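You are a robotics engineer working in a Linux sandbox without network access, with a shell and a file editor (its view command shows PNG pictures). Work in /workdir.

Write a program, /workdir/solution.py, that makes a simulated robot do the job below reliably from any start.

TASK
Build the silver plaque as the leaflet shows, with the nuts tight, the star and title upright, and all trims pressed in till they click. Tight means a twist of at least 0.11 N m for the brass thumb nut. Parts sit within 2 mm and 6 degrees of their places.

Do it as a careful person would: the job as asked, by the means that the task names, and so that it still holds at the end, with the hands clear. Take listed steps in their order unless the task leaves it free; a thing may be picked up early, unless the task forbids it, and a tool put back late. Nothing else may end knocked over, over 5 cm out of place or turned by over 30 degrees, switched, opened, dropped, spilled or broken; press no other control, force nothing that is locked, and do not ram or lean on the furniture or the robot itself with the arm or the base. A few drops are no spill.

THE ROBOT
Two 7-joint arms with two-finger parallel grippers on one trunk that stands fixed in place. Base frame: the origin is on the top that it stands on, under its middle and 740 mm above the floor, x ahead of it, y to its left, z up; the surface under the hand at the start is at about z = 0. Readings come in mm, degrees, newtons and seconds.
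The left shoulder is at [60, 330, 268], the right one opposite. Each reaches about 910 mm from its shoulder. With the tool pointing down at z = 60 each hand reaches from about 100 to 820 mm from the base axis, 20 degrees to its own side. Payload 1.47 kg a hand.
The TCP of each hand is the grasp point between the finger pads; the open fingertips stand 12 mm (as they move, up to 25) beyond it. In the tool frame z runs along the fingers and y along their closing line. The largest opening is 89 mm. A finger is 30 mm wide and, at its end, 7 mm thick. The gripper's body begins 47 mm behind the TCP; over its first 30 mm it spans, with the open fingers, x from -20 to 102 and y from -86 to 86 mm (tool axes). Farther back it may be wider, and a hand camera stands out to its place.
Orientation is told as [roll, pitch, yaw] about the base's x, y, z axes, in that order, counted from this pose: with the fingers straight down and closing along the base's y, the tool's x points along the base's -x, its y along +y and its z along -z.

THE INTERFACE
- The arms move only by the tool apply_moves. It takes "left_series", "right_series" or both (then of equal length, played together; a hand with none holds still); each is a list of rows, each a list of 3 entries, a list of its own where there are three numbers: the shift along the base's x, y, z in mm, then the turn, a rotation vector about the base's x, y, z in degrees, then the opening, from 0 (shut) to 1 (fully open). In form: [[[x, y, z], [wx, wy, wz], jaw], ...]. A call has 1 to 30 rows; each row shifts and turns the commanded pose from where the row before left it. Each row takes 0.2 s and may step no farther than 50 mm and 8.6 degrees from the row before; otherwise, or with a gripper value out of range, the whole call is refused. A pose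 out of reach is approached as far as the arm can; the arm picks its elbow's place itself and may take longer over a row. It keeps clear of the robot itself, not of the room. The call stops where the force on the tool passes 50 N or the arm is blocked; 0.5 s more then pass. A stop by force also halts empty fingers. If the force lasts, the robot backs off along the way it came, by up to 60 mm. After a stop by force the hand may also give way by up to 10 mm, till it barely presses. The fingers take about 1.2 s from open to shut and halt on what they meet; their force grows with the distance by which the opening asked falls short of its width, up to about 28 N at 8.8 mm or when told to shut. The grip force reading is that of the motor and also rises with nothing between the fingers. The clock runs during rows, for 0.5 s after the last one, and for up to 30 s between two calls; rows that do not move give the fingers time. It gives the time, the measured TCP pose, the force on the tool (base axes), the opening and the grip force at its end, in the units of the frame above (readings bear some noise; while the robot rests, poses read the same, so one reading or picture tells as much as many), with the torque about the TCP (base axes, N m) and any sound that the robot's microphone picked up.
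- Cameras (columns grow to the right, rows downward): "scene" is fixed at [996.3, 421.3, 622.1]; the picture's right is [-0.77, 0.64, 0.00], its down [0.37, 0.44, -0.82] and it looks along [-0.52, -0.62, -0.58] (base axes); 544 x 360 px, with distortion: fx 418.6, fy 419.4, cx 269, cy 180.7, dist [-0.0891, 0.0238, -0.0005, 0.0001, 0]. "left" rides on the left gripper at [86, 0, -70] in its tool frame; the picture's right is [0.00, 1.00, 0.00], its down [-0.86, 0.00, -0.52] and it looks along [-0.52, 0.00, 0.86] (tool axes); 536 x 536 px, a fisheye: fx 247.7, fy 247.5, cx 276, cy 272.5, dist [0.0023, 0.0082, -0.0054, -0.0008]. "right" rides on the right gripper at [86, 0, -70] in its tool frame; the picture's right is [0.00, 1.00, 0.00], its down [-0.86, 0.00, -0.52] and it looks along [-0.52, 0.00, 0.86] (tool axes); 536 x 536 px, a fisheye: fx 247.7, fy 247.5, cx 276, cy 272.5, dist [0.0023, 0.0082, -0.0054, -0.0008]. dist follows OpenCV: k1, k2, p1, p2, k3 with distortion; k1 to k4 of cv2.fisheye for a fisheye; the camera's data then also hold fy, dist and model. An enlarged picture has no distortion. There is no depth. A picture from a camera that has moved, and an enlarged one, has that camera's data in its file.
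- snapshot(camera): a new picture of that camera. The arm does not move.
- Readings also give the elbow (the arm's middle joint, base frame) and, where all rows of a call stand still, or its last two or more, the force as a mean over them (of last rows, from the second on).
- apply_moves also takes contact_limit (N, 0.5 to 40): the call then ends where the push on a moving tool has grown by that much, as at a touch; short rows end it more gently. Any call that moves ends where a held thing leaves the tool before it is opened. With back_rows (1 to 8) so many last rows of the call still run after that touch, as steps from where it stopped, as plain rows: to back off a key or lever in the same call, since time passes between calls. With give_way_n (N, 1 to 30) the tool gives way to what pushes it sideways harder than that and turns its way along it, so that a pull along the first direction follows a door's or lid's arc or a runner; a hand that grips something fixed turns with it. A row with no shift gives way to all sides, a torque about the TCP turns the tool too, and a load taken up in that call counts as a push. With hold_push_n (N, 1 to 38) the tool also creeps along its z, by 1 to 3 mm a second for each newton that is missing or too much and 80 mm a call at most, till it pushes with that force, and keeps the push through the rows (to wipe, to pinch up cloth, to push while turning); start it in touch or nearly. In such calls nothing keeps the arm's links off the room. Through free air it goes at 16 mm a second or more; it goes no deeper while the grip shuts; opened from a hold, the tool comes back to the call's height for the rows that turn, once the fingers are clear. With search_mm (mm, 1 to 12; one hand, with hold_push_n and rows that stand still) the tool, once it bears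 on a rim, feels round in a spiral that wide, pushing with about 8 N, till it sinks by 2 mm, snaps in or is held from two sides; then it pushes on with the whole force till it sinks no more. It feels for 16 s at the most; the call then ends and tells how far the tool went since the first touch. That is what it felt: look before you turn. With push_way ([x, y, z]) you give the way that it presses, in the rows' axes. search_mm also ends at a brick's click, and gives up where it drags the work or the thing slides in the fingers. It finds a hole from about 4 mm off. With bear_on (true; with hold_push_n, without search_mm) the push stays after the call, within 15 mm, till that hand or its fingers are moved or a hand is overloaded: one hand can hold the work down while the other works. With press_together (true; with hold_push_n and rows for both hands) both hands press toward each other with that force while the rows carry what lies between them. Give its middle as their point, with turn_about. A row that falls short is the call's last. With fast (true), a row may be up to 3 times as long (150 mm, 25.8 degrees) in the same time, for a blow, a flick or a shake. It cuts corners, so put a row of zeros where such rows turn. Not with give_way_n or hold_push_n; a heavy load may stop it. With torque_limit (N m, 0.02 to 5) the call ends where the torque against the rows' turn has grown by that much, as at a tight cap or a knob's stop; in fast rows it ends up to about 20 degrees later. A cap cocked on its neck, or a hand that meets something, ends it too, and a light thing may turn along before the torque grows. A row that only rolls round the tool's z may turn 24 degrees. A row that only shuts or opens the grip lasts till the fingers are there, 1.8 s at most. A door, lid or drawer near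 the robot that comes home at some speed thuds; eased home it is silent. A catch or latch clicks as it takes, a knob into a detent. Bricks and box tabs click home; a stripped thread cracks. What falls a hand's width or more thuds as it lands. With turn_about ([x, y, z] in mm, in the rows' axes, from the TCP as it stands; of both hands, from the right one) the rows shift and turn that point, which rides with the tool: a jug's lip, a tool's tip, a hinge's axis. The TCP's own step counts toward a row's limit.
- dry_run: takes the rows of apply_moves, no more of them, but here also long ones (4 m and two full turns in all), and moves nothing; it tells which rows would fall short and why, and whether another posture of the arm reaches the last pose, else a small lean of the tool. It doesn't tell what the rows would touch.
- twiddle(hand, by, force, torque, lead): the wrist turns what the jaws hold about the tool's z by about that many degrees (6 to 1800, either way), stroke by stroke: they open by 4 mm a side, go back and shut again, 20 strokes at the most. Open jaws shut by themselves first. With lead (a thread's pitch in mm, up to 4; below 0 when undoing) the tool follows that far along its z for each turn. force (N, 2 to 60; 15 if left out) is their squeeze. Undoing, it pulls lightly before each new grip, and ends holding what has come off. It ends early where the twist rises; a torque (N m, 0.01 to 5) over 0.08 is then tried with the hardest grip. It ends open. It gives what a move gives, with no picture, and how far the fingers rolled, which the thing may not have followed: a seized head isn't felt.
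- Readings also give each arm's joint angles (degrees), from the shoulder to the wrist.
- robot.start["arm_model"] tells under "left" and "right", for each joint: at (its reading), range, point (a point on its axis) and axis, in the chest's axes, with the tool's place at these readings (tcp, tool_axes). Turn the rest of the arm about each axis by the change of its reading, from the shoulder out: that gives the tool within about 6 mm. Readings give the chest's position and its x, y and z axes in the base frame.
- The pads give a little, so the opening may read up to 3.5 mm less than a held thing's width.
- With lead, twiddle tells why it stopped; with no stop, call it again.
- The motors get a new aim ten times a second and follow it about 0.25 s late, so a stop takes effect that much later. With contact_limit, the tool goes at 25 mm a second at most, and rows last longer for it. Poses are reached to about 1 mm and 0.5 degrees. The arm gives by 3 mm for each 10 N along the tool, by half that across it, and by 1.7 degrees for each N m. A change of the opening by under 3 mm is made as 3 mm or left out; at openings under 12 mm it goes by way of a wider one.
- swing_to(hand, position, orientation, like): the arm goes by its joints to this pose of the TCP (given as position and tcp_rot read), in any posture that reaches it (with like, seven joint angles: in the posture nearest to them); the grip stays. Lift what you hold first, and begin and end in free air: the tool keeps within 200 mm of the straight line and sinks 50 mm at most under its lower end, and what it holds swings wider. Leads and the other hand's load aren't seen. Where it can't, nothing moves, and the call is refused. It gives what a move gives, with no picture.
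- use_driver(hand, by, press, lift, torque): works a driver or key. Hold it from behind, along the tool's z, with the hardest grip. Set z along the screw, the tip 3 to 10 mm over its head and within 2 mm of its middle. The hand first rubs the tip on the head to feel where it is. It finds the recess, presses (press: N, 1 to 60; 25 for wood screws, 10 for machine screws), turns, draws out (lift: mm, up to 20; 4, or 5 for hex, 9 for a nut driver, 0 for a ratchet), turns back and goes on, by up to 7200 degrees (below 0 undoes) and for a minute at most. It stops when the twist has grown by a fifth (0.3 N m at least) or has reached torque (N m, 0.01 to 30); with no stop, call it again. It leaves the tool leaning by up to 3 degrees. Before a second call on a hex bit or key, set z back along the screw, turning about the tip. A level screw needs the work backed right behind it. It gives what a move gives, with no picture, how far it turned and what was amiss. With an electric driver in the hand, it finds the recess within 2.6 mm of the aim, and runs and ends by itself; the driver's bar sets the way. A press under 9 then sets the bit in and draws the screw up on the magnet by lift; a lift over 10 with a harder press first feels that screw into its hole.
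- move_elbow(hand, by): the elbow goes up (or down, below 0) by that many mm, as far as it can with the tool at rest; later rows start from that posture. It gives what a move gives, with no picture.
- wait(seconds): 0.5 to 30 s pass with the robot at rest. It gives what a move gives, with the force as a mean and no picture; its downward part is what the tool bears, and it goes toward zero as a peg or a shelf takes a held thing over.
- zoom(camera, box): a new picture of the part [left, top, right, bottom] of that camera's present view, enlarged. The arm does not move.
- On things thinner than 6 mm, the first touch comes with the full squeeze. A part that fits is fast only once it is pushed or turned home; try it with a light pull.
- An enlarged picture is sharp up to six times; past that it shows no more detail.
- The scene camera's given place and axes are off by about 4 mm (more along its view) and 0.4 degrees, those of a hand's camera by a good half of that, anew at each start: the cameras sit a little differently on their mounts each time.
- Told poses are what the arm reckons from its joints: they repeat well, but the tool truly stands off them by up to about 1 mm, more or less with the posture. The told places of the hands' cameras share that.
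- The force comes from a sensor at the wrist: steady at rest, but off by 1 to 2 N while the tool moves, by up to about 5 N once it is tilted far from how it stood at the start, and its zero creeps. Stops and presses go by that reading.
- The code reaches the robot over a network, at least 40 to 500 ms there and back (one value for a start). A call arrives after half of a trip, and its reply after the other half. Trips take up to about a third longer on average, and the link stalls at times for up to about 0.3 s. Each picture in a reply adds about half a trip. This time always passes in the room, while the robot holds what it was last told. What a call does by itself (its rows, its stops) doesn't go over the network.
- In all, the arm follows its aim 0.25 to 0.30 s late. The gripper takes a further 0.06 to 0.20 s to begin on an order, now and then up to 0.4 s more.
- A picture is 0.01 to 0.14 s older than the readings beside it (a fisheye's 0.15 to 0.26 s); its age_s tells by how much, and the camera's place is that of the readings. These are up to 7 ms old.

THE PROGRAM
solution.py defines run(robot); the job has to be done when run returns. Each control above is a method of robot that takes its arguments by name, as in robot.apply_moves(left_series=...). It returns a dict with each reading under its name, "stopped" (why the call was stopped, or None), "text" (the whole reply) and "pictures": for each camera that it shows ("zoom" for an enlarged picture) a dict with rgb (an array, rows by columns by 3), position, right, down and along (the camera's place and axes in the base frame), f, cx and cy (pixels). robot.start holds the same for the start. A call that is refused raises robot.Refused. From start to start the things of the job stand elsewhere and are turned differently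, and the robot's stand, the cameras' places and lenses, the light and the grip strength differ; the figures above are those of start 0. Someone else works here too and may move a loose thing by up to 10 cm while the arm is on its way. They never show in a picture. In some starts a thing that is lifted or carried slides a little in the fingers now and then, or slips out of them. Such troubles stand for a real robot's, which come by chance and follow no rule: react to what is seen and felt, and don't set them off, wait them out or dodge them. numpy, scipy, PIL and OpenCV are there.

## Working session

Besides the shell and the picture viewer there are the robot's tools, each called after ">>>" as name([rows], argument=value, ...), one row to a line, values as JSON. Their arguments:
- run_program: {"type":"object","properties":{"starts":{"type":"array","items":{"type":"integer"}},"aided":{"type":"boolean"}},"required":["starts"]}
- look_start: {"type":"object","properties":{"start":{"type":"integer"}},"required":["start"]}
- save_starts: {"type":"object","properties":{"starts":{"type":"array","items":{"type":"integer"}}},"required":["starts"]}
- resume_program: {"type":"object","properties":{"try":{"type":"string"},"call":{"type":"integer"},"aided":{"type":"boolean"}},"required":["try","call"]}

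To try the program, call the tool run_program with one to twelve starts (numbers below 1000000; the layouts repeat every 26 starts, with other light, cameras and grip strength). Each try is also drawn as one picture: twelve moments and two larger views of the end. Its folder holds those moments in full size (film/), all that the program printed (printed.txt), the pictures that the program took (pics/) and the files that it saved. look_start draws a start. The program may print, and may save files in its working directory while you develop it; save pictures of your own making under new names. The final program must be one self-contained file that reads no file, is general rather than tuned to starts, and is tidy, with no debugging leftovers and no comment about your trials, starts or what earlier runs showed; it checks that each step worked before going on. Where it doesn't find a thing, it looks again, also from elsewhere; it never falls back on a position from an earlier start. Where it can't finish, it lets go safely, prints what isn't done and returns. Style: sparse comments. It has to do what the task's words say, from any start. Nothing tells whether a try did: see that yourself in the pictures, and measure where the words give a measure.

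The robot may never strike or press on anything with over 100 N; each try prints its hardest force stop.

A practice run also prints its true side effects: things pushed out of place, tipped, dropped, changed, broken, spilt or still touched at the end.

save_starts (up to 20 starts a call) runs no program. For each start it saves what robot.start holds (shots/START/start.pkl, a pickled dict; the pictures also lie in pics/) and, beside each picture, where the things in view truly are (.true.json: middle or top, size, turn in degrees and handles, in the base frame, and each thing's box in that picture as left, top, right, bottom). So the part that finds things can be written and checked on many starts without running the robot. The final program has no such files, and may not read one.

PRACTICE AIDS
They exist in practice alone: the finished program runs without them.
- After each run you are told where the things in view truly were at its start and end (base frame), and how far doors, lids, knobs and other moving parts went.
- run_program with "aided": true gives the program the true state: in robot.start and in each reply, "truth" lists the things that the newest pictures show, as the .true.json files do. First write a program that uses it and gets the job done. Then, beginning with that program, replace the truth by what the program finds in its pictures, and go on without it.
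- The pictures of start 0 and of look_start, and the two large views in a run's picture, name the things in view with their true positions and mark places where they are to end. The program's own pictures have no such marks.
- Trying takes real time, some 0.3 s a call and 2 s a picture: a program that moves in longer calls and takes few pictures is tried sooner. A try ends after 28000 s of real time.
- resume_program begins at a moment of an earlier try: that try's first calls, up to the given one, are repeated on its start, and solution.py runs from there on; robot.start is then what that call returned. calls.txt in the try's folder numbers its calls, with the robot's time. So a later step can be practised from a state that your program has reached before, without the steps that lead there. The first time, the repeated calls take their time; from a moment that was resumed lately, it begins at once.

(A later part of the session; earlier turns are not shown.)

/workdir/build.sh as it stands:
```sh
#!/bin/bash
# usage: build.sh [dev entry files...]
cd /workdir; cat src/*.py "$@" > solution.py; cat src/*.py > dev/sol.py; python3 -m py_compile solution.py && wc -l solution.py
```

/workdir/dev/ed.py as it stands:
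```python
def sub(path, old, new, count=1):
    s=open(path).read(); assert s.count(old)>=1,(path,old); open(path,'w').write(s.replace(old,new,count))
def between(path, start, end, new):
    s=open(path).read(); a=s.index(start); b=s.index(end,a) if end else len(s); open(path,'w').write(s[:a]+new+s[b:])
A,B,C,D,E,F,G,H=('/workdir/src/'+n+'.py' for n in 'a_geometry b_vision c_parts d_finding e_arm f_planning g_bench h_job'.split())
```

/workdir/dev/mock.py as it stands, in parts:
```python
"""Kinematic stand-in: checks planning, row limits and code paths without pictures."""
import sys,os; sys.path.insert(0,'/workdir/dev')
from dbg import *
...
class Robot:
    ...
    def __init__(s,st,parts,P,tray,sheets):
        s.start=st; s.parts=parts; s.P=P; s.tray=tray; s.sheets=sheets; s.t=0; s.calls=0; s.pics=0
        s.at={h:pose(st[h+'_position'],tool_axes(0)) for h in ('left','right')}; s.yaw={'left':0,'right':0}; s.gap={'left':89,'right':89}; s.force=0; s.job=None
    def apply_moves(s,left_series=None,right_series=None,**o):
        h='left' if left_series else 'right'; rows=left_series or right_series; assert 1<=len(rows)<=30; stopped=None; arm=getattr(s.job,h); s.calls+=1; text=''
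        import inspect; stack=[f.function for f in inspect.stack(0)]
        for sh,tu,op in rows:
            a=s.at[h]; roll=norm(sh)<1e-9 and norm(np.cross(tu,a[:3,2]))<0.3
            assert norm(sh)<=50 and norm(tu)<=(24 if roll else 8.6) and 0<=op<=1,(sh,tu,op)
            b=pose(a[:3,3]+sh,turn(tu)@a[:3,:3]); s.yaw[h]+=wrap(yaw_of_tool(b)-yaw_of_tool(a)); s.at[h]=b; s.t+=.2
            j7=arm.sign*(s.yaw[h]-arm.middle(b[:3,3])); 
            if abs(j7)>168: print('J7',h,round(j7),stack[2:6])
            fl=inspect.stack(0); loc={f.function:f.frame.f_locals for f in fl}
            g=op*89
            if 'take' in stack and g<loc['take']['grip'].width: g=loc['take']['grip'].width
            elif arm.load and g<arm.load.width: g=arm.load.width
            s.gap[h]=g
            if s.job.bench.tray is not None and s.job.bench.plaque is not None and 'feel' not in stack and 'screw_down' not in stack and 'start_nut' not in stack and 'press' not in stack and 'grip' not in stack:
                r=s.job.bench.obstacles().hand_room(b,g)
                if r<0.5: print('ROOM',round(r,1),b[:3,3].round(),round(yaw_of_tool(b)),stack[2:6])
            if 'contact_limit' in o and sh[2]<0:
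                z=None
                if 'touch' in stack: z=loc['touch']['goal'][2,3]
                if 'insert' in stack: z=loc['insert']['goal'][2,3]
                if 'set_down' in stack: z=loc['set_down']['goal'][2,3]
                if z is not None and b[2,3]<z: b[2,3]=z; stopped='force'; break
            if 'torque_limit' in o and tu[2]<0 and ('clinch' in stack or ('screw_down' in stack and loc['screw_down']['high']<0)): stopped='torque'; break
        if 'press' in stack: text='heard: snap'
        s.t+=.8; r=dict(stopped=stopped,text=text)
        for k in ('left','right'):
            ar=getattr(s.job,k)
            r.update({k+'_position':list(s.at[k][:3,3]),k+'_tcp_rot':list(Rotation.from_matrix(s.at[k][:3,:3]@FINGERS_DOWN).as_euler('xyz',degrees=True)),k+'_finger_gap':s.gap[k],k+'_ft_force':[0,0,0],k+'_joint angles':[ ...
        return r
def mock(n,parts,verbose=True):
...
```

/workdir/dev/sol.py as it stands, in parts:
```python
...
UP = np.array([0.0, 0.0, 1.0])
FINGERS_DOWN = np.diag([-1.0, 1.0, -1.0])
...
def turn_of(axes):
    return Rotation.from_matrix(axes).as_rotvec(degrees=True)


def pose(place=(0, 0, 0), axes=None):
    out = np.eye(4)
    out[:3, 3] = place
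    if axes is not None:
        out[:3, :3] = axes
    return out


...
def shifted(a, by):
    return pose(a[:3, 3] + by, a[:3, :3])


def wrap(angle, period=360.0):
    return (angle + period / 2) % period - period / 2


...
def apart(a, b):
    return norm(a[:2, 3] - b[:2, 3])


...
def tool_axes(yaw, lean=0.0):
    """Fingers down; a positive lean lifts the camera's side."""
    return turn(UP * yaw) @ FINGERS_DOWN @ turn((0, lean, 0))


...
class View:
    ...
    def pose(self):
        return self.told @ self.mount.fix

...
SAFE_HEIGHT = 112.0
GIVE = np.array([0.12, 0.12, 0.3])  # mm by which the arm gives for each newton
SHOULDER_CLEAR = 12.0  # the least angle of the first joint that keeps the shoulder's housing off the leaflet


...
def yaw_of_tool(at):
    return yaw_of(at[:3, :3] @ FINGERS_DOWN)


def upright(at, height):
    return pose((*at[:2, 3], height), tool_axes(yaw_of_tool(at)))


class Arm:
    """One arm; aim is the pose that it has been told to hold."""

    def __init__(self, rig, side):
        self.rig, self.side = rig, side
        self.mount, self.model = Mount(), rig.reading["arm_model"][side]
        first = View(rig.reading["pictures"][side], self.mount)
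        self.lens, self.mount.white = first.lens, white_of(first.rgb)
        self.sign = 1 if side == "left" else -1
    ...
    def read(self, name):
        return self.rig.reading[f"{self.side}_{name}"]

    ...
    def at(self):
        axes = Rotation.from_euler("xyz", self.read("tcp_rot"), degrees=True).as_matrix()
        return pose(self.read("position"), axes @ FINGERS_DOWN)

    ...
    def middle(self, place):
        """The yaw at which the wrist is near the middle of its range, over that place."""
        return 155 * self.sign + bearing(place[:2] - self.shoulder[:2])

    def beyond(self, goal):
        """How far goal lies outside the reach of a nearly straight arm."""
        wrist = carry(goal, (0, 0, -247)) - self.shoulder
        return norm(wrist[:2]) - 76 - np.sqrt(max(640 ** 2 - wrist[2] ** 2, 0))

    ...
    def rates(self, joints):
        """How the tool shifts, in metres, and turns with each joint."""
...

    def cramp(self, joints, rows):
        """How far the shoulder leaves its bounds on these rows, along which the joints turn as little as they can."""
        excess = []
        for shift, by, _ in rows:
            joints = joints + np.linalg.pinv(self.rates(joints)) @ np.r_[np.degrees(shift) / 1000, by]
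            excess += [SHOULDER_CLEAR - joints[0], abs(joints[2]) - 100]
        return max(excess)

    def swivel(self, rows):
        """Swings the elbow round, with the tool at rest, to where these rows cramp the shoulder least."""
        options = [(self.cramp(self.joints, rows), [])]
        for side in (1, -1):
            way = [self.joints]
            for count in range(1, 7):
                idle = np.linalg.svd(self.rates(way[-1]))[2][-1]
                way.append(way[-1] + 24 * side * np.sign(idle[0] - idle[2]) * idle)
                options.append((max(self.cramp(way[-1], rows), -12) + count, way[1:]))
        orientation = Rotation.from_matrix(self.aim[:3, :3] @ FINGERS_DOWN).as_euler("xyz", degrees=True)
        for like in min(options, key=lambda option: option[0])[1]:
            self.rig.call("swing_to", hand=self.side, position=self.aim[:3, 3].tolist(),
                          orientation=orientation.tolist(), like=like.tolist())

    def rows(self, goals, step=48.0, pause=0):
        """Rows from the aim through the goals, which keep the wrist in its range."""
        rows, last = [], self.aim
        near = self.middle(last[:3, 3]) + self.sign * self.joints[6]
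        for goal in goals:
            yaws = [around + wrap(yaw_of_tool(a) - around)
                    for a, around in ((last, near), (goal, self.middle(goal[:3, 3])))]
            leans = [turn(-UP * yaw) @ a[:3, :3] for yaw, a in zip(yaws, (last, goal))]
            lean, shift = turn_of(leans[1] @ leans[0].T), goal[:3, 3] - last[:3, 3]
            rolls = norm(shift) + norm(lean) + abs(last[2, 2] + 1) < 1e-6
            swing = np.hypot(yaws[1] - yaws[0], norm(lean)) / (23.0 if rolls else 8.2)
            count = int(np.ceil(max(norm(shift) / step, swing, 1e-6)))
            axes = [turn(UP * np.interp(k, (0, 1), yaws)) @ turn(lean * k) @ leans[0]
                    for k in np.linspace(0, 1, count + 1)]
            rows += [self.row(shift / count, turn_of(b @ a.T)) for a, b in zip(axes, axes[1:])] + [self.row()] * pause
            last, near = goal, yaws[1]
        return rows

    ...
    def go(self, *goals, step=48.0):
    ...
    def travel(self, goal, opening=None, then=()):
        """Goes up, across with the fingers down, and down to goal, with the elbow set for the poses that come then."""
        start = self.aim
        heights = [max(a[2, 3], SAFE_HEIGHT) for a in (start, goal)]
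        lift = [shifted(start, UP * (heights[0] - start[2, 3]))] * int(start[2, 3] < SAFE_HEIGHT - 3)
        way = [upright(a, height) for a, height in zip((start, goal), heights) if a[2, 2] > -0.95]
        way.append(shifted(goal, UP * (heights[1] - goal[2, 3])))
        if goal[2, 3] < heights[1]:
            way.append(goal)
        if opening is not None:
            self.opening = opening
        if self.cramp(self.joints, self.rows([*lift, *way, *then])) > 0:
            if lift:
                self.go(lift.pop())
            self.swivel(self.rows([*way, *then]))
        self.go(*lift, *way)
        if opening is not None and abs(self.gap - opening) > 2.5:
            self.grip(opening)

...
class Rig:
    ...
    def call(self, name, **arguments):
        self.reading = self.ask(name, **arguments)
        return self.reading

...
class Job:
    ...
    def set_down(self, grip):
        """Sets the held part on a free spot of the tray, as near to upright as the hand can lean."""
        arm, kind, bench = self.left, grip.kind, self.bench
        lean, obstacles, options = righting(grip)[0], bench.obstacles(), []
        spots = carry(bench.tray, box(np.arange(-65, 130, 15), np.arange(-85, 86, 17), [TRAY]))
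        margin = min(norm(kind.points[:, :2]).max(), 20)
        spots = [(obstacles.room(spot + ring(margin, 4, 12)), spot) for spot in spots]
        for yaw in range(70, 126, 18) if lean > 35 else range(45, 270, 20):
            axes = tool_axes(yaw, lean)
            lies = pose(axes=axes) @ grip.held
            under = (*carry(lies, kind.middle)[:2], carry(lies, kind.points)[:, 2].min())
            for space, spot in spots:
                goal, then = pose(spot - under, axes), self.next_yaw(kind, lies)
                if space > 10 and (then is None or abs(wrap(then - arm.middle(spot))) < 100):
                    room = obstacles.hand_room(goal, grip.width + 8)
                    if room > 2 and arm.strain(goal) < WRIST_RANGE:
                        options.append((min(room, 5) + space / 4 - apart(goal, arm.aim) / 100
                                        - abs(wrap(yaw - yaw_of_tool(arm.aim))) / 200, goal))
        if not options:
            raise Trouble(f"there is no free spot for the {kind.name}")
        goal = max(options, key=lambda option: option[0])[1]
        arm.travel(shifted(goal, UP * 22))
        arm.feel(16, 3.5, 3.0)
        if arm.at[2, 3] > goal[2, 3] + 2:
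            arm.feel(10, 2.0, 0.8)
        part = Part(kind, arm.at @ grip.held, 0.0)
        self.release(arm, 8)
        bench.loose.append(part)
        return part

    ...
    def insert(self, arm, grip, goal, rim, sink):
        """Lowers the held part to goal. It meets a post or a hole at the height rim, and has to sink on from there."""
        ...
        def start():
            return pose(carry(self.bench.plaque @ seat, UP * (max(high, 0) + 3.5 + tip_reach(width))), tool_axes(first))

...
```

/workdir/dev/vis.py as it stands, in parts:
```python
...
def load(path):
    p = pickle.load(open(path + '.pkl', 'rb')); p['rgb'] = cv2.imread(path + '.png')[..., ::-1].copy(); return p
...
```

>>> resume_program(try="023_start50", call=613)

```text
start 50: the program ran to its end; ended at 1234 s after 36 calls; force stops 0; side effects: none; picture: runs/027_start50/film.png
truly, at the start (base frame, mm): plaque back middle [397.0, -70.0, 31.0], turned 99.0 degrees; brown window card middle [391.0, -355.0, 17.0], turned 90.0 degrees; black window card middle [549.0, -469.0, 17.0], turned 90.0 degrees; blue window card middle [391.0, -241.0, 17.0], turned 90.0 degrees; red window card middle [549.0, -355.0, 17.0], turned 90.0 degrees; silver window card middle [391.0, -469.0, 17.0], turned 90.0 degrees; mirror tile middle [549.0, -241.0, 16.0], turned 90.0 degrees; black collar middle [523.0, 15.0, 4.0], turned -134.0 degrees; black collar middle [500.0, 59.0, 10.0], turned 0.0 degrees; black collar middle [617.0, 223.0, 4.0], turned -116.0 degrees; black collar middle [531.0, 145.0, 10.0], turned -178.0 degrees; brass thumb nut middle [375.0, 71.0, 14.0], turned -26.0 degrees; brass thumb nut middle [534.0, 78.0, 14.0], turned 67.0 degrees; brass thumb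 nut middle [594.0, 93.0, 14.0], turned 156.0 degrees; brass thumb nut middle [479.0, 137.0, 14.0], turned 117.0 degrees; blue gem stud middle [424.0, 29.0, 14.0], turned 20.0 degrees
truly, at the end (base frame, mm): plaque back middle [399.0, -69.0, 31.0], turned 98.0 degrees; brown window card middle [399.0, -69.0, 23.0], turned 98.0 degrees; black window card middle [399.0, -69.0, 28.0], turned 97.0 degrees; blue window card middle [399.0, -70.0, 33.0], turned 98.0 degrees; red window card middle [398.0, -69.0, 38.0], turned 98.0 degrees; silver window card middle [399.0, -70.0, 43.0], turned 97.0 degrees; mirror tile middle [380.0, -71.0, 22.0], turned 98.0 degrees; black collar middle [459.0, -96.0, 50.0], turned -133.0 degrees; black collar middle [338.0, -42.0, 50.0], turned -24.0 degrees; black collar middle [450.0, -27.0, 50.0], turned 155.0 degrees; black collar middle [347.0, -111.0, 50.0], turned 135.0 degrees; brass thumb nut middle [338.0, -42.0, 62.0], turned 37.0 degrees; brass thumb nut middle [451.0, -27.0, 62.0], turned 136.0 degrees; brass thumb nut middle [347.0, -112.0, 62.0], turned -152.0 degrees; brass thumb nut middle [460.0, -97.0, 62.0], turned 130.0 degrees; blue gem stud middle [426.0, -88.0, 49.0], turned 57.0 degrees
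left: [] calls 649 real 2570
```

```bash
cd /workdir; grep -n "swivel\|leant\|TROUBLE" runs/025_start42/log.txt | cut -c1-400 | head -30; echo; grep -n "swivel\|leant\|TROUBLE\|start_nut\|screw_down<" runs/026_start49/log.txt | cut -c1-260 | head -20; echo; grep -n "swivel\|leant\|TROUBLE\|insert\|heard" runs/027_start50/log.txt | cut -c1-260
```

```text
2:#124 206s l swivel<travel<confirm 0 [575.9, 406.6, 111.2] [0.2, 0.0, 69.9] F [0.1, -0.3, -0.1] Tz 0.01 gap 36.0 0.0 q [23, 21, -34, 114, 16, 49, -129] 
12:#132 224s l swivel<travel<set_down 0 [575.1, 418.3, 112.4] [-0.2, -0.1, -86.8] F [0.0, 0.1, -0.3] Tz 0.01 gap 16.8 19.5 q [53, 50, -77, 110, 54, 68, 49] 
13:#133 225s l swivel<travel<set_down 0 [574.9, 418.2, 112.3] [-0.2, 0.0, -87.0] F [-0.1, -0.1, -0.1] Tz 0.0 gap 16.8 20.6 q [55, 63, -86, 109, 65, 78, 43] 
14:#134 226s l swivel<travel<set_down 0 [575.0, 417.3, 114.2] [0.0, -0.1, -86.5] F [-0.1, 0.2, -0.1] Tz 0.0 gap 16.8 20.0 q [56, 68, -89, 108, 69, 83, 42] ['the left upper arm leant on something, up to 66 N', 'hardest press of base, trunk or arm so far: 61 N', 'stops so far: 1', 'stopped (left hand): the arm was blocked (upper arm on something outside); the commanded pose is now the measured one']
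15:#135 227s l swivel<travel<set_down 0 [575.1, 416.8, 115.5] [-0.1, -0.6, -86.4] F [0.0, -0.2, -0.4] Tz 0.0 gap 16.8 20.2 q [55, 68, -90, 108, 70, 84, 42] ['the left upper arm leant on something, up to 46 N', 'hardest press of base, trunk or arm so far: 61 N', 'stops so far: 2', 'stopped (left hand): the arm was blocked (upper arm on something outside); the commanded pose is now the measured one'
16:#136 234s l go<travel<set_down 30 [569.9, 367.2, 115.4] [0.1, 32.1, 70.2] F [-0.3, -0.3, -0.3] Tz -0.01 gap 16.8 20.4 q [26, 43, -56, 95, 54, 92, -154] ['the left upper arm leant on something, up to 36 N', 'hardest press of base, trunk or arm so far: 61 N', 'stops so far: 2']
17:#137 236s l go<travel<set_down 8 [571.7, 365.7, 118.7] [0.2, 58.2, 69.9] F [-0.1, -0.6, -0.4] Tz -0.04 gap 16.8 20.5 q [4, 55, -43, 76, 63, 117, -153] ['the left upper arm leant on something, up to 53 N', 'hardest press of base, trunk or arm so far: 61 N', 'stops so far: 3', 'stopped in row 5 (left hand): the arm was blocked (upper arm on something outside); the commanded pose is now the measur
18:!!!! TROUBLE the left hand did not get to [570. 367.  57.] ['tidy_all', '<genexpr>', 'tidy', 'set_down', 'travel', 'go']
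19:#138 237s l feel<rise<let_go 4 [572.3, 364.7, 133.4] [0.3, 58.2, 70.0] F [0.1, -0.4, -0.3] Tz -0.05 gap 16.8 20.1 q [4, 54, -43, 76, 63, 118, -152] ['the left upper arm leant on something, up to 41 N', 'hardest press of base, trunk or arm so far: 61 N', 'stops so far: 3']
20:#139 239s l swivel<travel<put_back 0 [572.6, 366.0, 133.9] [0.1, 58.1, 69.8] F [0.1, -0.4, -0.4] Tz -0.07 gap 16.8 19.9 q [5, 55, -46, 75, 65, 119, -153] ['the left upper arm leant on something, up to 50 N', 'hardest press of base, trunk or arm so far: 61 N', 'stops so far: 4', 'stopped (left hand): the arm was blocked (upper arm on something outside); the commanded pose is now the measured one
21:#140 246s l go<travel<put_back 30 [574.0, 409.9, 116.8] [-0.1, -0.1, -119.6] F [0.4, -0.4, -0.2] Tz 0.01 gap 16.8 20.2 q [57, 67, -89, 109, 68, 82, 10] ['the left upper arm leant on something, up to 37 N', 'hardest press of base, trunk or arm so far: 61 N', 'stops so far: 4']
22:#141 248s l go<travel<put_back 8 [575.7, 416.9, 98.1] [-0.2, -0.5, -87.0] F [-0.3, -0.2, -0.5] Tz 0.0 gap 16.8 20.4 q [55, 71, -89, 109, 72, 83, 41] ['the left upper arm leant on something, up to 56 N', 'hardest press of base, trunk or arm so far: 61 N', 'stops so far: 5', 'stopped in row 8 (left hand): the arm was blocked (upper arm on something outside); the commanded pose is now the measured
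23:#142 249s l grip<release<let_go 1 [576.0, 416.2, 99.2] [0.0, -0.8, -87.0] F [0.0, -0.6, 0.0] Tz 0.0 gap 22.0 0.1 q [55, 70, -89, 109, 72, 84, 41] ['the left upper arm leant on something, up to 51 N', 'hardest press of base, trunk or arm so far: 61 N', 'stops so far: 5']
24:#143 251s l feel<rise<release 4 [575.7, 416.8, 112.7] [0.0, -0.8, -87.0] F [-0.1, -0.1, -0.3] Tz 0.0 gap 22.0 0.0 q [55, 69, -90, 108, 71, 84, 41] ['the left upper arm leant on something, up to 49 N', 'hardest press of base, trunk or arm so far: 61 N', 'stops so far: 5']
25:#144 252s l go<travel<let_go 2 [575.6, 416.6, 112.6] [0.0, -0.3, -87.0] F [0.2, 0.0, -0.1] Tz 0.0 gap 22.0 0.1 q [56, 70, -90, 108, 71, 84, 41] ['the left upper arm leant on something, up to 42 N', 'hardest press of base, trunk or arm so far: 61 N', 'stops so far: 5']
26:#145 253s l swivel<travel<look_from 0 [575.5, 416.7, 111.7] [0.2, -0.1, -87.0] F [-0.1, -0.3, -0.2] Tz 0.01 gap 22.0 0.1 q [54, 53, -79, 110, 57, 70, 47] ['the left upper arm leant on something, up to 42 N', 'hardest press of base, trunk or arm so far: 61 N', 'stops so far: 5']
27:#146 255s l swivel<travel<look_from 0 [575.4, 417.1, 111.8] [0.1, -0.1, -86.9] F [0.0, 0.1, 0.0] Tz 0.0 gap 22.0 0.0 q [50, 41, -70, 111, 45, 61, 53] ['hardest press of base, trunk or arm so far: 61 N', 'stops so far: 5']
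28:#147 256s l swivel<travel<look_from 0 [576.0, 416.8, 112.2] [0.0, -0.1, -86.8] F [-0.1, 0.1, 0.0] Tz 0.0 gap 22.0 0.0 q [43, 32, -59, 112, 34, 55, 61] ['hardest press of base, trunk or arm so far: 61 N', 'stops so far: 5']
55:#170 296s l swivel<travel<set_down 0 [593.8, 411.2, 112.1] [-0.1, 0.0, -139.0] F [-0.3, 0.1, -0.2] Tz 0.01 gap 16.8 19.7 q [44, 39, -62, 107, 40, 60, 6] ['hardest press of base, trunk or arm so far: 61 N', 'stops so far: 5']
56:#171 298s l swivel<travel<set_down 0 [594.6, 410.5, 112.3] [-0.1, 0.0, -139.0] F [0.2, 0.0, -0.3] Tz 0.0 gap 16.8 20.6 q [50, 49, -73, 106, 52, 67, 0] ['hardest press of base, trunk or arm so far: 61 N', 'stops so far: 5']
57:#172 299s l swivel<travel<set_down 0 [594.5, 410.8, 112.4] [-0.1, 0.0, -139.0] F [-0.1, -0.1, -0.2] Tz 0.01 gap 16.8 20.3 q [53, 61, -82, 105, 63, 77, -6] ['hardest press of base, trunk or arm so far: 61 N', 'stops so far: 5']
79:#191 341s l swivel<travel<set_down 0 [498.8, 302.8, 112.7] [0.2, 0.0, 150.0] F [-0.1, -0.4, 0.2] Tz 0.01 gap 14.0 18.8 q [83, 29, -83, 131, 38, 52, -54] ['hardest press of base, trunk or arm so far: 61 N', 'stops so far: 5']
80:#192 342s l swivel<travel<set_down 0 [498.9, 302.2, 112.6] [0.3, 0.1, 150.1] F [0.0, -0.2, -0.2] Tz 0.01 gap 14.0 18.9 q [78, 17, -76, 132, 24, 46, -44] ['hardest press of base, trunk or arm so far: 61 N', 'stops so far: 5']
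81:#193 344s l swivel<travel<set_down 0 [498.7, 302.6, 112.0] [0.3, 0.0, 150.0] F [-0.2, 0.1, 0.0] Tz 0.0 gap 14.0 18.7 q [69, 10, -66, 132, 14, 44, -37] ['hardest press of base, trunk or arm so far: 61 N', 'stops so far: 5']
82:#194 345s l swivel<travel<set_down 0 [498.7, 302.7, 112.4] [0.3, 0.0, 150.1] F [0.1, -0.1, 0.2] Tz 0.01 gap 14.0 18.7 q [56, 7, -53, 133, 8, 44, -33] ['hardest press of base, trunk or arm so far: 61 N', 'stops so far: 5']
83:#195 346s l swivel<travel<set_down 0 [498.4, 302.6, 112.3] [0.4, 0.0, 150.0] F [0.4, -0.2, 0.1] Tz 0.01 gap 14.0 18.5 q [47, 6, -44, 133, 6, 44, -31] ['hardest press of base, trunk or arm so far: 61 N', 'stops so far: 5']

3:#548 1017s l swivel<travel<confirm 0 [403.1, 50.4, 112.2] [0.1, -0.1, 90.3] F [0.5, 0.2, -0.6] Tz 0.0 gap 26.6 0.0 q [32, 5, 7, 132, -1, 43, -50] 
4:#549 1018s l swivel<travel<confirm 0 [403.1, 50.5, 112.2] [0.1, -0.1, 90.3] F [0.2, 0.0, -0.4] Tz 0.0 gap 26.6 0.1 q [55, 5, -16, 132, 2, 43, -52] 
19:   fit check_held<bring<start_nut [-0.45 -0.1  28.8 ] tilt 180 yaw 0.0 d [-0.01 -0.1   0.    0.    0.    0.  ] q 0.84
20:   fit check_held<bring<start_nut [-0.08 -0.15 28.54] tilt 179 yaw -165.0 d [ 0.36 -0.15 -0.26  0.    0.9   0.  ] q 0.86
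22:   fit sight<bring<start_nut [461.36  17.73   0.  ] tilt 0 yaw -178.3 d [-0.61 -0.13  0.    0.    0.    0.  ] q 0.94
23:   fit sight<bring<start_nut [461.36  17.73   0.  ] tilt 0 yaw -178.3 d [-0.61 -0.13  0.    0.    0.    0.  ] q 0.94
28:#565 1049s l start_nut<put_nut 25 [517.2, 53.3, 87.4] [0.0, 0.1, 22.7] F [0.2, 0.3, 0.0] Tz 0.02 gap 16.9 15.9 q [28, 22, 3, 112, -1, 46, -125] 
29:#566 1050s l grip<release<start_nut 1 [517.2, 53.4, 87.4] [0.0, 0.1, 22.7] F [0.5, 0.4, -0.2] Tz 0.01 gap 24.5 0.1 q [28, 22, 3, 112, -1, 46, -125] 
36:#573 1066s l settle<screw_down<put_nut 3 [517.4, 54.6, 103.5] [0.0, 0.2, -96.0] F [0.4, 0.2, -0.3] Tz 0.01 gap 24.8 0.0 q [63, 25, -35, 111, 18, 50, 103] 
37:#574 1068s l feel<screw_down<put_nut 7 [517.7, 53.9, 87.1] [0.0, 0.2, -96.0] F [0.3, 0.3, -0.4] Tz 0.0 gap 24.8 0.1 q [62, 27, -34, 112, 20, 48, 102] 
38:#575 1075s l screw_down<put_nut 30 [517.8, 54.6, 86.9] [0.0, -0.1, -95.7] F [0.9, 0.6, -0.7] Tz -0.01 gap 25.2 0.1 q [61, 26, -33, 112, 19, 47, 102] 
39:#576 1083s l screw_down<put_nut 30 [517.0, 53.7, 85.7] [0.1, 0.1, -95.8] F [0.3, 0.4, -0.5] Tz 0.0 gap 25.2 0.0 q [62, 26, -34, 112, 19, 47, 102] 
40:#577 1090s l screw_down<put_nut 30 [517.5, 53.9, 85.2] [0.2, -0.1, -95.9] F [0.0, 0.5, -0.5] Tz 0.0 gap 25.2 0.2 q [61, 26, -33, 112, 19, 47, 102] 
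41:#578 1097s l screw_down<put_nut 30 [517.9, 54.4, 84.3] [0.1, 0.0, -95.8] F [0.2, 0.1, 0.0] Tz 0.0 gap 25.2 0.0 q [60, 26, -32, 112, 18, 47, 103] 
42:#579 1105s l screw_down<put_nut 30 [517.8, 54.0, 82.9] [0.0, 0.1, -96.1] F [0.3, 0.3, -0.1] Tz 0.0 gap 24.8 0.0 q [61, 27, -32, 112, 19, 47, 102] 
43:#580 1112s l screw_down<put_nut 30 [517.7, 54.0, 82.5] [-0.1, 0.1, -95.8] F [0.2, 0.4, -0.6] Tz 0.01 gap 24.5 0.0 q [60, 26, -31, 112, 18, 47, 103] 
44:#581 1120s l screw_down<put_nut 30 [517.7, 55.0, 82.2] [0.1, -0.2, -95.9] F [0.3, 0.5, -0.3] Tz 0.01 gap 25.2 0.0 q [61, 26, -32, 112, 19, 46, 102] 
45:#582 1122s l screw_down<put_nut 30 [516.8, 54.1, 81.4] [-0.2, -0.1, -148.5] F [0.3, 0.5, -0.4] Tz -0.15 gap 16.9 14.2 q [51, 24, -21, 112, 12, 46, 54] ['stopped in row 6 (left hand): the torque grew ']
46:#583 1123s l grip<screw_down<put_nut 1 [516.8, 54.1, 81.4] [-0.2, -0.1, -148.4] F [0.1, 0.5, -0.3] Tz 0.0 gap 24.5 0.0 q [51, 24, -21, 112, 12, 46, 54] 
47:#584 1125s l go<screw_down<put_nut 6 [517.4, 54.7, 82.5] [0.0, -0.2, -95.6] F [0.5, 0.4, -0.6] Tz -0.01 gap 24.5 0.0 q [58, 26, -30, 112, 18, 46, 103] 

3:#618 1188s l swivel<travel<confirm 0 [422.5, -66.1, 112.3] [0.0, 0.0, -172.3] F [0.2, 0.7, 0.6] Tz 0.0 gap 22.7 0.2 q [47, 20, 0, 110, 0, 49, 55] 
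4:#619 1189s l swivel<travel<confirm 0 [422.3, -66.5, 112.0] [0.0, 0.0, -172.3] F [0.3, 0.7, 0.8] Tz 0.0 gap 22.7 0.0 q [60, 21, -13, 110, 6, 49, 51] 
24:#631 1209s l go<insert<bring 6 [418.0, -95.9, 79.0] [0.0, -0.2, 52.7] F [0.0, 1.0, 0.8] Tz -0.01 gap 14.0 19.4 q [44, 27, 6, 107, -4, 47, -74] 
25:#632 1210s l settle<insert<bring 3 [418.4, -96.1, 79.5] [-0.1, 0.2, 52.4] F [0.1, 0.9, 0.6] Tz 0.0 gap 14.0 19.7 q [44, 27, 7, 107, -4, 46, -75] 
26:#633 1212s l feel<insert<bring 8 [418.7, -96.2, 73.7] [-0.1, 0.2, 52.4] F [0.0, 1.5, 1.4] Tz 0.0 gap 14.0 20.2 q [44, 28, 7, 107, -4, 46, -75] ['stopped in row 7 (left hand): the force on the']
27:#634 1213s l press<insert<bring 3 [419.0, -96.3, 73.5] [-0.1, 0.1, 52.4] F [-1.5, 3.3, 6.3] Tz 0.02 gap 14.0 19.6 q [44, 28, 7, 107, -4, 46, -75] 
28:#635 1214s l ease<press<insert 2 [418.5, -96.1, 73.6] [-0.2, 0.2, 52.4] F [0.7, 1.0, 3.2] Tz -0.01 gap 14.0 19.5 q [44, 28, 7, 107, -4, 45, -75] 
41:#645 1229s l press<put_trim 3 [425.3, -89.3, 80.0] [0.2, 0.1, -172.4] F [-3.1, 4.3, 13.6] Tz 0.01 gap 0.0 22.3 q [55, 27, -7, 107, 4, 46, 54] ['heard: snap']
```

```bash
cd /workdir && ls shots | head -30 | tr '\n' ' '; python3 - <<'E'
import json,glob
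for s in list(range(26)):
    fs=glob.glob(f'shots/{s}/**/*scene*.true.json',recursive=True)
    if not fs: continue
    d=json.load(open(fs[0])); items=d if isinstance(d,list) else d.get('things',d)
    if s==0: print([ (t.get('name')) for t in items][:40])
    for t in items:
        if 'leaf' in t.get('name','') or 'stand' in t.get('name',''): print(s,{k:v for k,v in t.items() if k not in('box','name')})
E
grep -h "leant" runs/*/log.txt | wc -l
```

```text
0 1 10 11 12 13 14 15 16 17 18 19 2 20 21 22 23 24 25 3 4 5 6 7 8 9 ['plaque back', 'brown window card', 'black window card', 'blue window card', 'red window card', 'silver window card', 'mirror tile', 'black collar', 'black collar', 'black collar', 'black collar', 'brass thumb nut', 'brass thumb nut', 'brass thumb nut', 'brass thumb nut', 'blue gem stud']
38
```

```bash
cd /workdir && ls runs | grep "^024"; ls runs/024*/ | head -20; python3 mont.py 3 540 shots/16/pics/*scene*.png shots/21/pics/*scene*.png shots/17/pics/*scene*.png runs/024*/scene.png runs/024*/00[12]*.png 2>&1 | tail -1; cat mont.py | head -12
```

```text
024_start42
001_.png
001_.view
002_.png
002_.view
calls.txt
film
film.png
log.txt
pics
printed.txt
scene.png
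solution.py
import sys,cv2,numpy as np
def mont(out, files, cols=3, size=None):
    g=[]
    for f in files:
        im=cv2.imread(f) if isinstance(f,str) else f
        if im is None: continue
        if size: im=cv2.resize(im,(size,int(round(im.shape[0]*size/im.shape[1]))),interpolation=cv2.INTER_AREA if size<im.shape[1] else cv2.INTER_CUBIC)
        if isinstance(f,str): cv2.putText(im,f.split('/')[-1][:-4],(3,14),0,0.5,(0,255,255),1)
        g.append(im)
    H=max(i.shape[0] for i in g); W=max(i.shape[1] for i in g)
    rows=(len(g)+cols-1)//cols
    o=np.zeros((rows*H,cols*W,3),np.uint8)
```

```bash
cd /workdir && sed -n '12,30p' mont.py; ls -t *.png v/*.png 2>/dev/null | head -3
```

```text
    o=np.zeros((rows*H,cols*W,3),np.uint8)
    for k,i in enumerate(g): o[k//cols*H:k//cols*H+i.shape[0],k%cols*W:k%cols*W+i.shape[1]]=i
    cv2.imwrite(out,o)
if __name__=='__main__':
    cols=int(sys.argv[1]); size=int(sys.argv[2]); mont('/workdir/v/a.png',sys.argv[3:],cols,size or None)
v/a.png
v/b.png
v/c.png
```

View /workdir/v/a.png

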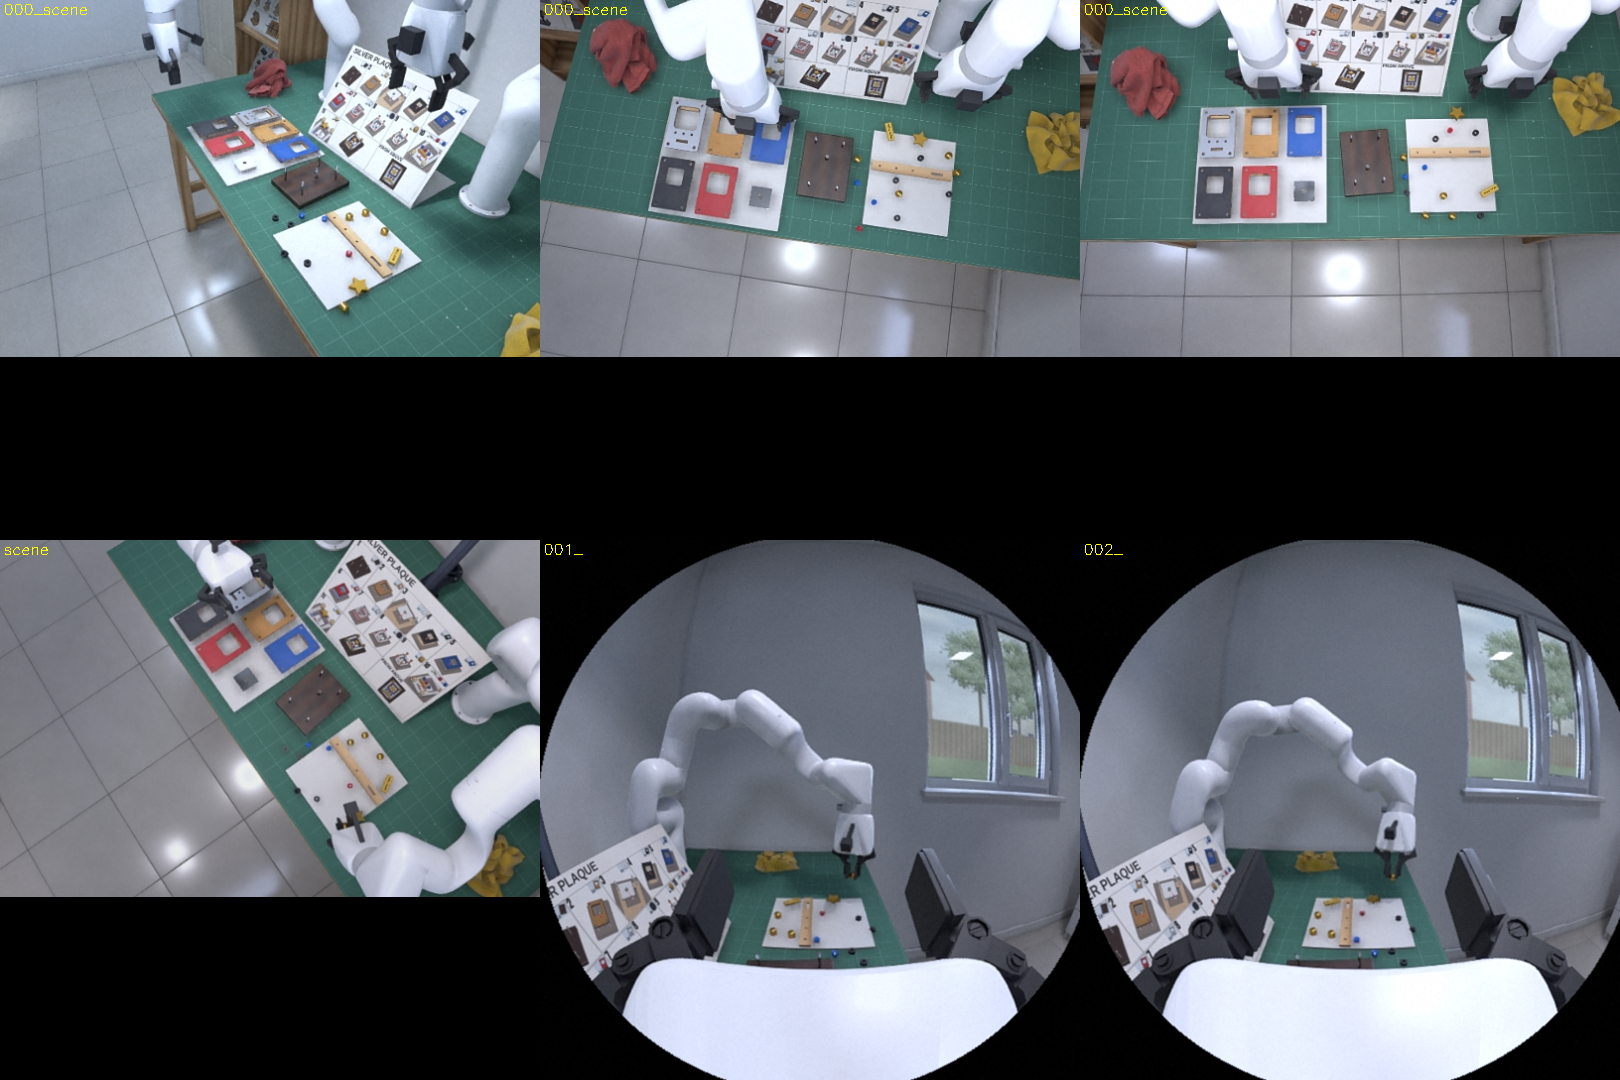

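```bash
cd /workdir && cat > /tmp/e2.py <<'E'
import sys; sys.path.insert(0,'/workdir/dev')
from ed import *
sub(E,'''SHOULDER_CLEAR = 12.0  # the least angle of the first joint that keeps the shoulder's housing off the leaflet
''','')
sub(E,'''class Arm:''','''def leans(at):
    return bool(at[2, 2] > -0.95)


def cramped(joints):
    """By how many degrees the upper arm is too near to the leaflet's top edge, or wound up too far."""
    inward, down, twist = joints[:3]
    return max(10 - inward, down - inward - 18, down - 52, abs(twist) - 100)


class Arm:''')
between(E,'''    def cramp(self''','''    def rows(self''','''    def cramp(self, joints, rows):
        """How cramped the arm gets on these rows, along which its joints turn as little as they can."""
        worst = cramped(joints)
        for shift, by, _ in rows:
            joints = joints + np.linalg.pinv(self.rates(joints)) @ np.r_[np.degrees(shift) / 1000, by]
            worst = max(worst, cramped(joints))
        return worst

    def swivel(self, goals):
        """Swings the elbow round, with the tool at rest, if the arm would get cramped on its way through the goals."""
        rows = self.rows(goals)
        options = [(self.cramp(self.joints, rows), [])]
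        for side in (1, -1) * int(options[0][0] > 0):
            way = [self.joints]
            for count in range(1, 7):
                idle = np.linalg.svd(self.rates(way[-1]))[2][-1]
                way.append(way[-1] + 22 * side * np.sign(idle[0] - idle[2]) * idle)
                options.append((max(self.cramp(way[-1], rows), -12) + count, way[1:]))
        orientation = Rotation.from_matrix(self.aim[:3, :3] @ FINGERS_DOWN).as_euler("xyz", degrees=True)
        for like in min(options, key=lambda option: option[0])[1]:
            if self.rig.call("swing_to", hand=self.side, position=self.aim[:3, 3].tolist(),
                             orientation=orientation.tolist(), like=like.tolist())["stopped"]:
                self.aim = self.at
                break

''')
between(E,'''        lift = [shifted(start''','''        if opening is not None and abs(self.gap''','''        top = shifted(goal, UP * (heights[1] - goal[2, 3]))
        up = [shifted(start, UP * (heights[0] - start[2, 3]))] * int(start[2, 3] < SAFE_HEIGHT - 3)
        across = [upright(start, heights[0])] * leans(start) + [upright(goal, heights[1]) if leans(goal) else top]
        down = [top] * leans(goal) + [goal] * int(goal[2, 3] < heights[1])
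        if opening is not None:
            self.opening = opening
        if self.cramp(self.joints, self.rows([*up, *across, *down, *then])) <= 0:
            self.go(*up, *across, *down)
        else:
            for stage, ahead in ((up, []), (across, across), (down, [*down, *then])):
                if ahead:
                    self.swivel(ahead)
                if stage:
                    self.go(*stage)
''')
sub(H,'''                        options.append((min(room, 5) + space / 4 - apart(goal, arm.aim) / 100
                                        - abs(wrap(yaw - yaw_of_tool(arm.aim))) / 200, goal))''','''                        effort = (apart(goal, arm.aim) + abs(wrap(yaw - yaw_of_tool(arm.aim))) / 2
                                  + 6 * max(arm.beyond(goal) + 230, 0))
                        options.append((min(room, 5) + space / 4 - effort / 100, goal))''')
E
python3 /tmp/e2.py; sed -n '40,120p' dev/mock.py
```

```text
        return r
def mock(n,parts,verbose=True):
    st=pickle.load(open(f'/workdir/shots/{n}/start.pkl','rb')); T={}
    for c in ('left','right','scene'):
        for t in json.load(open(f'/workdir/shots/{n}/pics/000_{c}.true.json'))['things']: T.setdefault(t['name'],t)
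    at=lambda t,z:flat(*t['centre'][:2],z,t['yaw']+90)
    P=at(T['plaque back'],0); sheets={s:at(T[s.name.replace(' card',' window card')],14) for s in SHEETS}
    tray=flat(450,round((sheets[BLUE][1,3]+375-35)/50)*50+35,0)
    R=Robot(st,parts,P,tray,sheets); job=Job(R); R.job=job; b=job.bench
    def see_plaque(arm): arm.travel(overhead(arm,P[:3,3])); b.plaque=P; R.pics+=1
    def see_sheet(arm,s): arm.travel(overhead(arm,sheets[s][:3,3])); b.sheets[s]=sheets[s]; R.pics+=1; return sheets[s]
    def survey():
        if not b.loose and not b.fitted: b.loose=[Part(k,a,.8) for k,a in parts]
    def look_again(p):
        a=p.at; t=tilt_of(a); k=p.kind; new=0 if t<(12 if k in GEMS else 40) else 46 if k in GEMS and t<65 else 90
        c=carry(a,k.middle); A=turn(UP*yaw_of(a)) if k.period else turn(UP*bearing(a[:3,2]))@turn((0,new,0))
        p.at=pose(c-A@k.middle,A); p.at[2,3]+=6-carry(p.at,k.points)[:,2].min()
        if verbose: print('   tidied',k.name,'lean',round(np.degrees(np.arccos(np.clip(-job.left.aim[2,2],-1,1)))),'yaw',round(yaw_of_tool(job.left.aim)),'left',round(t),'->',new,p.at[:3,3].round())
    b.see_plaque=see_plaque; b.see_sheet=see_sheet; b.survey=survey; b.look_again=look_again
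    b.sight=lambda arm,t:None; b.calibrate=lambda arm:None; b.find_tray=lambda:setattr(b,'tray',tray); b.spot_sheets=lambda v:b.sheets.update(sheets)
    b.overview=lambda arm,x,y:arm.travel(overhead(arm,(x,y),270))
    job.confirm=lambda p,g:(job.left.travel(shifted(g.goal,UP*45),g.opening),True)[1]; job.check_held=lambda a,g:None; job.check_trim=lambda k,s:P@s
    take=job.take; ins=job.insert
    def take2(arm,g,above):
        if verbose: print('  take',g.kind.name,'tilt',round(np.degrees(np.arccos(np.clip(-g.held[2,2],-1,1)))),g.goal[:3,3].round(),'yaw',round(yaw_of_tool(g.goal)),'held',g.held[:3,3].round(1),'spare',round(g.opening-g.width),'score %.1f'%g.score,end='')
        take(arm,g,above)
    def ins2(arm,g,goal,*a):
        if verbose: print('   place yaw',round(yaw_of_tool(goal)),'room %.1f'%b.obstacles().hand_room(goal,g.width+4.5,g.width))
        ins(arm,g,goal,*a)
    job.take=take2; job.insert=ins2
    t0=time.time()
    for step in job.steps():
        if not job.persist(*step): print('FAILED',step[0]); break
    print('layout',n,'robot s',round(R.t),'calls',R.calls,'cpu',round(time.time()-t0))
if __name__=='__main__':
    for n in map(int,sys.argv[1:]):
        f=f'/tmp/parts{n}.pkl'
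        if not os.path.exists(f): pickle.dump([(k.name,locate(vs,k,a[:3,3])[0]) for _,k,a,vs in captures(f'/workdir/runs/013_start{n}')],open(f,'wb'))
        mock(n,[(BYNAME[k],a) for k,a in pickle.load(open(f,'rb'))])
```

```bash
cd /workdir && python3 - <<'E'
import sys; sys.path.insert(0,'/workdir/dev')
from ed import *
M='/workdir/dev/mock.py'
sub(M,"s.force=0; s.job=None","s.force=0; s.job=None; s.q={h:np.array(st[h+'_joint angles'],float) for h in ('left','right')}; s.swings=0; s.worst={}")
sub(M,"    def apply_moves(s,","""    def fix(s,h):
        import kin
        for _ in range(2):
            J,T,_e=kin.jac(h,s.q[h]); G=s.at[h]; s.q[h]=s.q[h]+np.degrees(np.linalg.pinv(J)@np.r_[(G[:3,3]-T[:3,3])/1000,np.radians(turn_of(G[:3,:3]@T[:3,:3].T))])
    def swing_to(s,hand,position,orientation,like):
        s.q[hand]=np.array(like); s.fix(hand); s.swings+=1; return s.apply_moves(**{hand+'_series':[[[0,0,0],[0,0,0],getattr(s.job,hand).opening/89]]})
    def apply_moves(s,""")
sub(M,"            j7=arm.sign","""            s.fix(h); c=cramped(s.q[h]); key=(h[0],next(f for f in stack if f in ('set_down','screw_down','start_nut','bring','park','take','pick','touch','tidy','lay','find_parts','put_trim','put_nut','put_collar','mock')))
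            if c>s.worst.get(key,(0,))[0]: s.worst[key]=(round(c),s.q[h][:3].round().astype(int).tolist())
            j7=arm.sign""")
sub(M,"[0]*6+[ar.sign*(s.yaw[k]-ar.middle(s.at[k][:3,3]))]","list(s.q[k])")
sub(M,"'cpu',round(time.time()-t0))","'cpu',round(time.time()-t0),'swings',R.swings,R.worst)")
sub(M,"for k,a in pickle.load(open(f,'rb'))])","for k,a in pickle.load(open(f,'rb'))],os.environ.get('V'))")
E
./build.sh; ls /tmp/parts*.pkl; ls runs | grep 013_ | tr '\n' ' '; time python3 dev/mock.py 9 2>&1 | tail
```

```text
1920 solution.py
/tmp/parts12.pkl
/tmp/parts17.pkl
/tmp/parts2.pkl
/tmp/parts23.pkl
/tmp/parts5.pkl
/tmp/parts9.pkl
013_start12 013_start17 013_start2 013_start23 013_start5 013_start9 layout 9 robot s 934 calls 451 cpu 55 swings 13 {('l', 'bring'): (0, [141, -58, -100]), ('l', 'start_nut'): (0, [141, -58, -100]), ('l', 'set_down'): (5, [77, -110, -105])}
real	0m56.177s
user	1m36.164s
sys	0m0.701s
```

```bash
cd /workdir && python3 - <<'E'
import sys; sys.path.insert(0,'/workdir/dev')
from ed import *
sub(E,"down - 52, abs(twist) - 100)","abs(down) - 52, abs(twist) - 90)")
E
./build.sh; export OMP_NUM_THREADS=1 OPENBLAS_NUM_THREADS=1; (python3 dev/mock.py 9 12 17 > /tmp/m1.txt 2>&1 &  python3 dev/mock.py 2 23 5 > /tmp/m2.txt 2>&1; wait); cat /tmp/m1.txt /tmp/m2.txt | cut -c1-400
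```

```text
1920 solution.py
layout 9 robot s 986 calls 509 cpu 58 swings 40 {('l', 'bring'): (17, [152, -35, -107]), ('l', 'start_nut'): (22, [153, -74, -92]), ('l', 'touch'): (21, [155, -22, -111]), ('l', 'put_nut'): (20, [157, -48, -110]), ('l', 'screw_down'): (24, [159, -49, -114]), ('l', 'pick'): (16, [110, -68, -79]), ('l', 'take'): (19, [127, -59, -109]), ('l', 'put_trim'): (14, [150, -55, -104])}
layout 12 robot s 866 calls 408 cpu 41 swings 8 {}
layout 17 robot s 868 calls 395 cpu 41 swings 4 {}
layout 2 robot s 904 calls 434 cpu 47 swings 10 {('r', 'find_parts'): (0, [105, -35, -90]), ('r', 'take'): (29, [137, -17, -119]), ('r', 'bring'): (6, [116, -6, -96])}
title: the title lies where it cannot be gripped
title: the title lies where it cannot be gripped
title: the title lies where it cannot be gripped
title: the title lies where it cannot be gripped
title: the title lies where it cannot be gripped
title: the title lies where it cannot be gripped
title: the title lies where it cannot be gripped
FAILED title
layout 23 robot s 717 calls 349 cpu 31 swings 12 {('l', 'set_down'): (3, [7, -14, 13]), ('r', 'take'): (24, [105, -13, -114]), ('r', 'bring'): (5, [84, -22, -95])}
layout 5 robot s 895 calls 429 cpu 34 swings 11 {('l', 'take'): (0, [94, -31, -90]), ('r', 'take'): (28, [136, -18, -118]), ('r', 'bring'): (5, [115, -7, -95]), ('l', 'start_nut'): (1, [9, 22, 33]), ('l', 'touch'): (1, [9, 21, 33])}
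```

```bash
cd /workdir && python3 - <<'E'
import sys; sys.path.insert(0,'/workdir/dev')
from ed import *
sub(E,'''        across = [upright(start''','''        if abs(self.joints[2]) > 85:
            # Only an arm that is drawn in can unwind.
            up.append(pose(self.shoulder + (330, 0, -30), tool_axes(155 * self.sign)))
        across = [upright(start''')
E
./build.sh; export OMP_NUM_THREADS=1 OPENBLAS_NUM_THREADS=1; (python3 dev/mock.py 9 5 > /tmp/m1.txt 2>&1 &  V=1 python3 dev/mock.py 23 > /tmp/m2.txt 2>&1; wait); cat /tmp/m1.txt | cut -c1-400; grep -i "title\|layout" /tmp/m2.txt | cut -c1-300 | head -8; python3 - <<'E'
import pickle,numpy as np
for k,a in pickle.load(open('/tmp/parts23.pkl','rb')): print(k,a[:3,3].round(1),np.degrees(np.arccos(min(1,a[2,2]))).round(),np.degrees(np.arctan2(a[1,0],a[0,0])).round())
E
```

```text
1923 solution.py
layout 9 robot s 931 calls 447 cpu 45 swings 11 {('l', 'bring'): (0, [122, -38, -90])}
layout 5 robot s 898 calls 429 cpu 34 swings 11 {('l', 'take'): (0, [94, -31, -90]), ('r', 'take'): (28, [136, -18, -118]), ('r', 'bring'): (5, [115, -7, -95]), ('l', 'start_nut'): (1, [9, 22, 33]), ('l', 'touch'): (1, [9, 21, 33])}
title: the title lies where it cannot be gripped
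title: the title lies where it cannot be gripped
title: the title lies where it cannot be gripped
title: the title lies where it cannot be gripped
title: the title lies where it cannot be gripped
title: the title lies where it cannot be gripped
title: the title lies where it cannot be gripped
FAILED title
blue gem [358.8 159.9  11.4] 0.0 0.0
blue gem [376.  126.3  11.6] 0.0 0.0
star [392.5 303.2   6.5] 0.0 61.0
nut [536.7 240.3   6.4] 0.0 0.0
nut [493.1 110.    1.3] 0.0 0.0
title [615.7 279.9   8. ] 18.0 -133.0
collar [545.6 156.2   6.6] 0.0 0.0
nut [489.5 288.2   6.8] 0.0 0.0
red gem [324.8 222.1  11.7] 180.0 90.0
collar [513.9 156.2   6.3] 0.0 0.0
nut [414.5 119.6   8.9] 88.0 -87.0
collar [505.2 389.5   0.8] 0.0 0.0
collar [511.  331.6   7. ] 0.0 0.0
```

```bash
cd /workdir && python3 - <<'E'
import pickle,numpy as np
for k,a in pickle.load(open('/tmp/parts23.pkl','rb')):
    if k=='title': print(a.round(2))
E
grep -h "LOCATE title\|TAKE title" runs/023_start49/log.txt | cut -c1-150; git status 2>/dev/null | head -1; cp -r src /tmp/src_v24; cat /tmp/src_v23/*.py > dev/sol.py;  python3 - <<'E'
import re
s=open('/workdir/dev/sol.py').read()
s+='\ndef cramped(q): return 0\n'
open('/workdir/dev/sol.py','w').write(s)
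E
V=1 python3 dev/mock.py 23 2>&1 | grep -i "title\|layout" | cut -c1-200 | head -4; ./build.sh
```

```text
[[-6.6000e-01  6.8000e-01  3.1000e-01  6.1573e+02]
 [-7.2000e-01 -7.0000e-01 -0.0000e+00  2.7991e+02]
 [ 2.2000e-01 -2.3000e-01  9.5000e-01  8.0400e+00]
 [ 0.0000e+00  0.0000e+00  0.0000e+00  1.0000e+00]]
   LOCATE title [615.24 281.52   8.89] tilt 14 yaw -135.9 q 0.73 from [616.4 280.1  10. ]
   TAKE title [616.5  281.13  35.32] yaw 135 held [-1.16  0.   26.46] open 26.0 score 6.1
   LOCATE title [563.21 285.29  10.02] tilt 2 yaw -146.6 q 0.86 from [565.28 286.67  15.84]
   TAKE title [563.02 285.3   36.6 ] yaw 123 held [ 0.11 -0.   26.58] open 26.0 score 12.4
title: the title lies where it cannot be gripped
title: the title lies where it cannot be gripped
title: the title lies where it cannot be gripped
title: the title lies where it cannot be gripped
1923 solution.py
```

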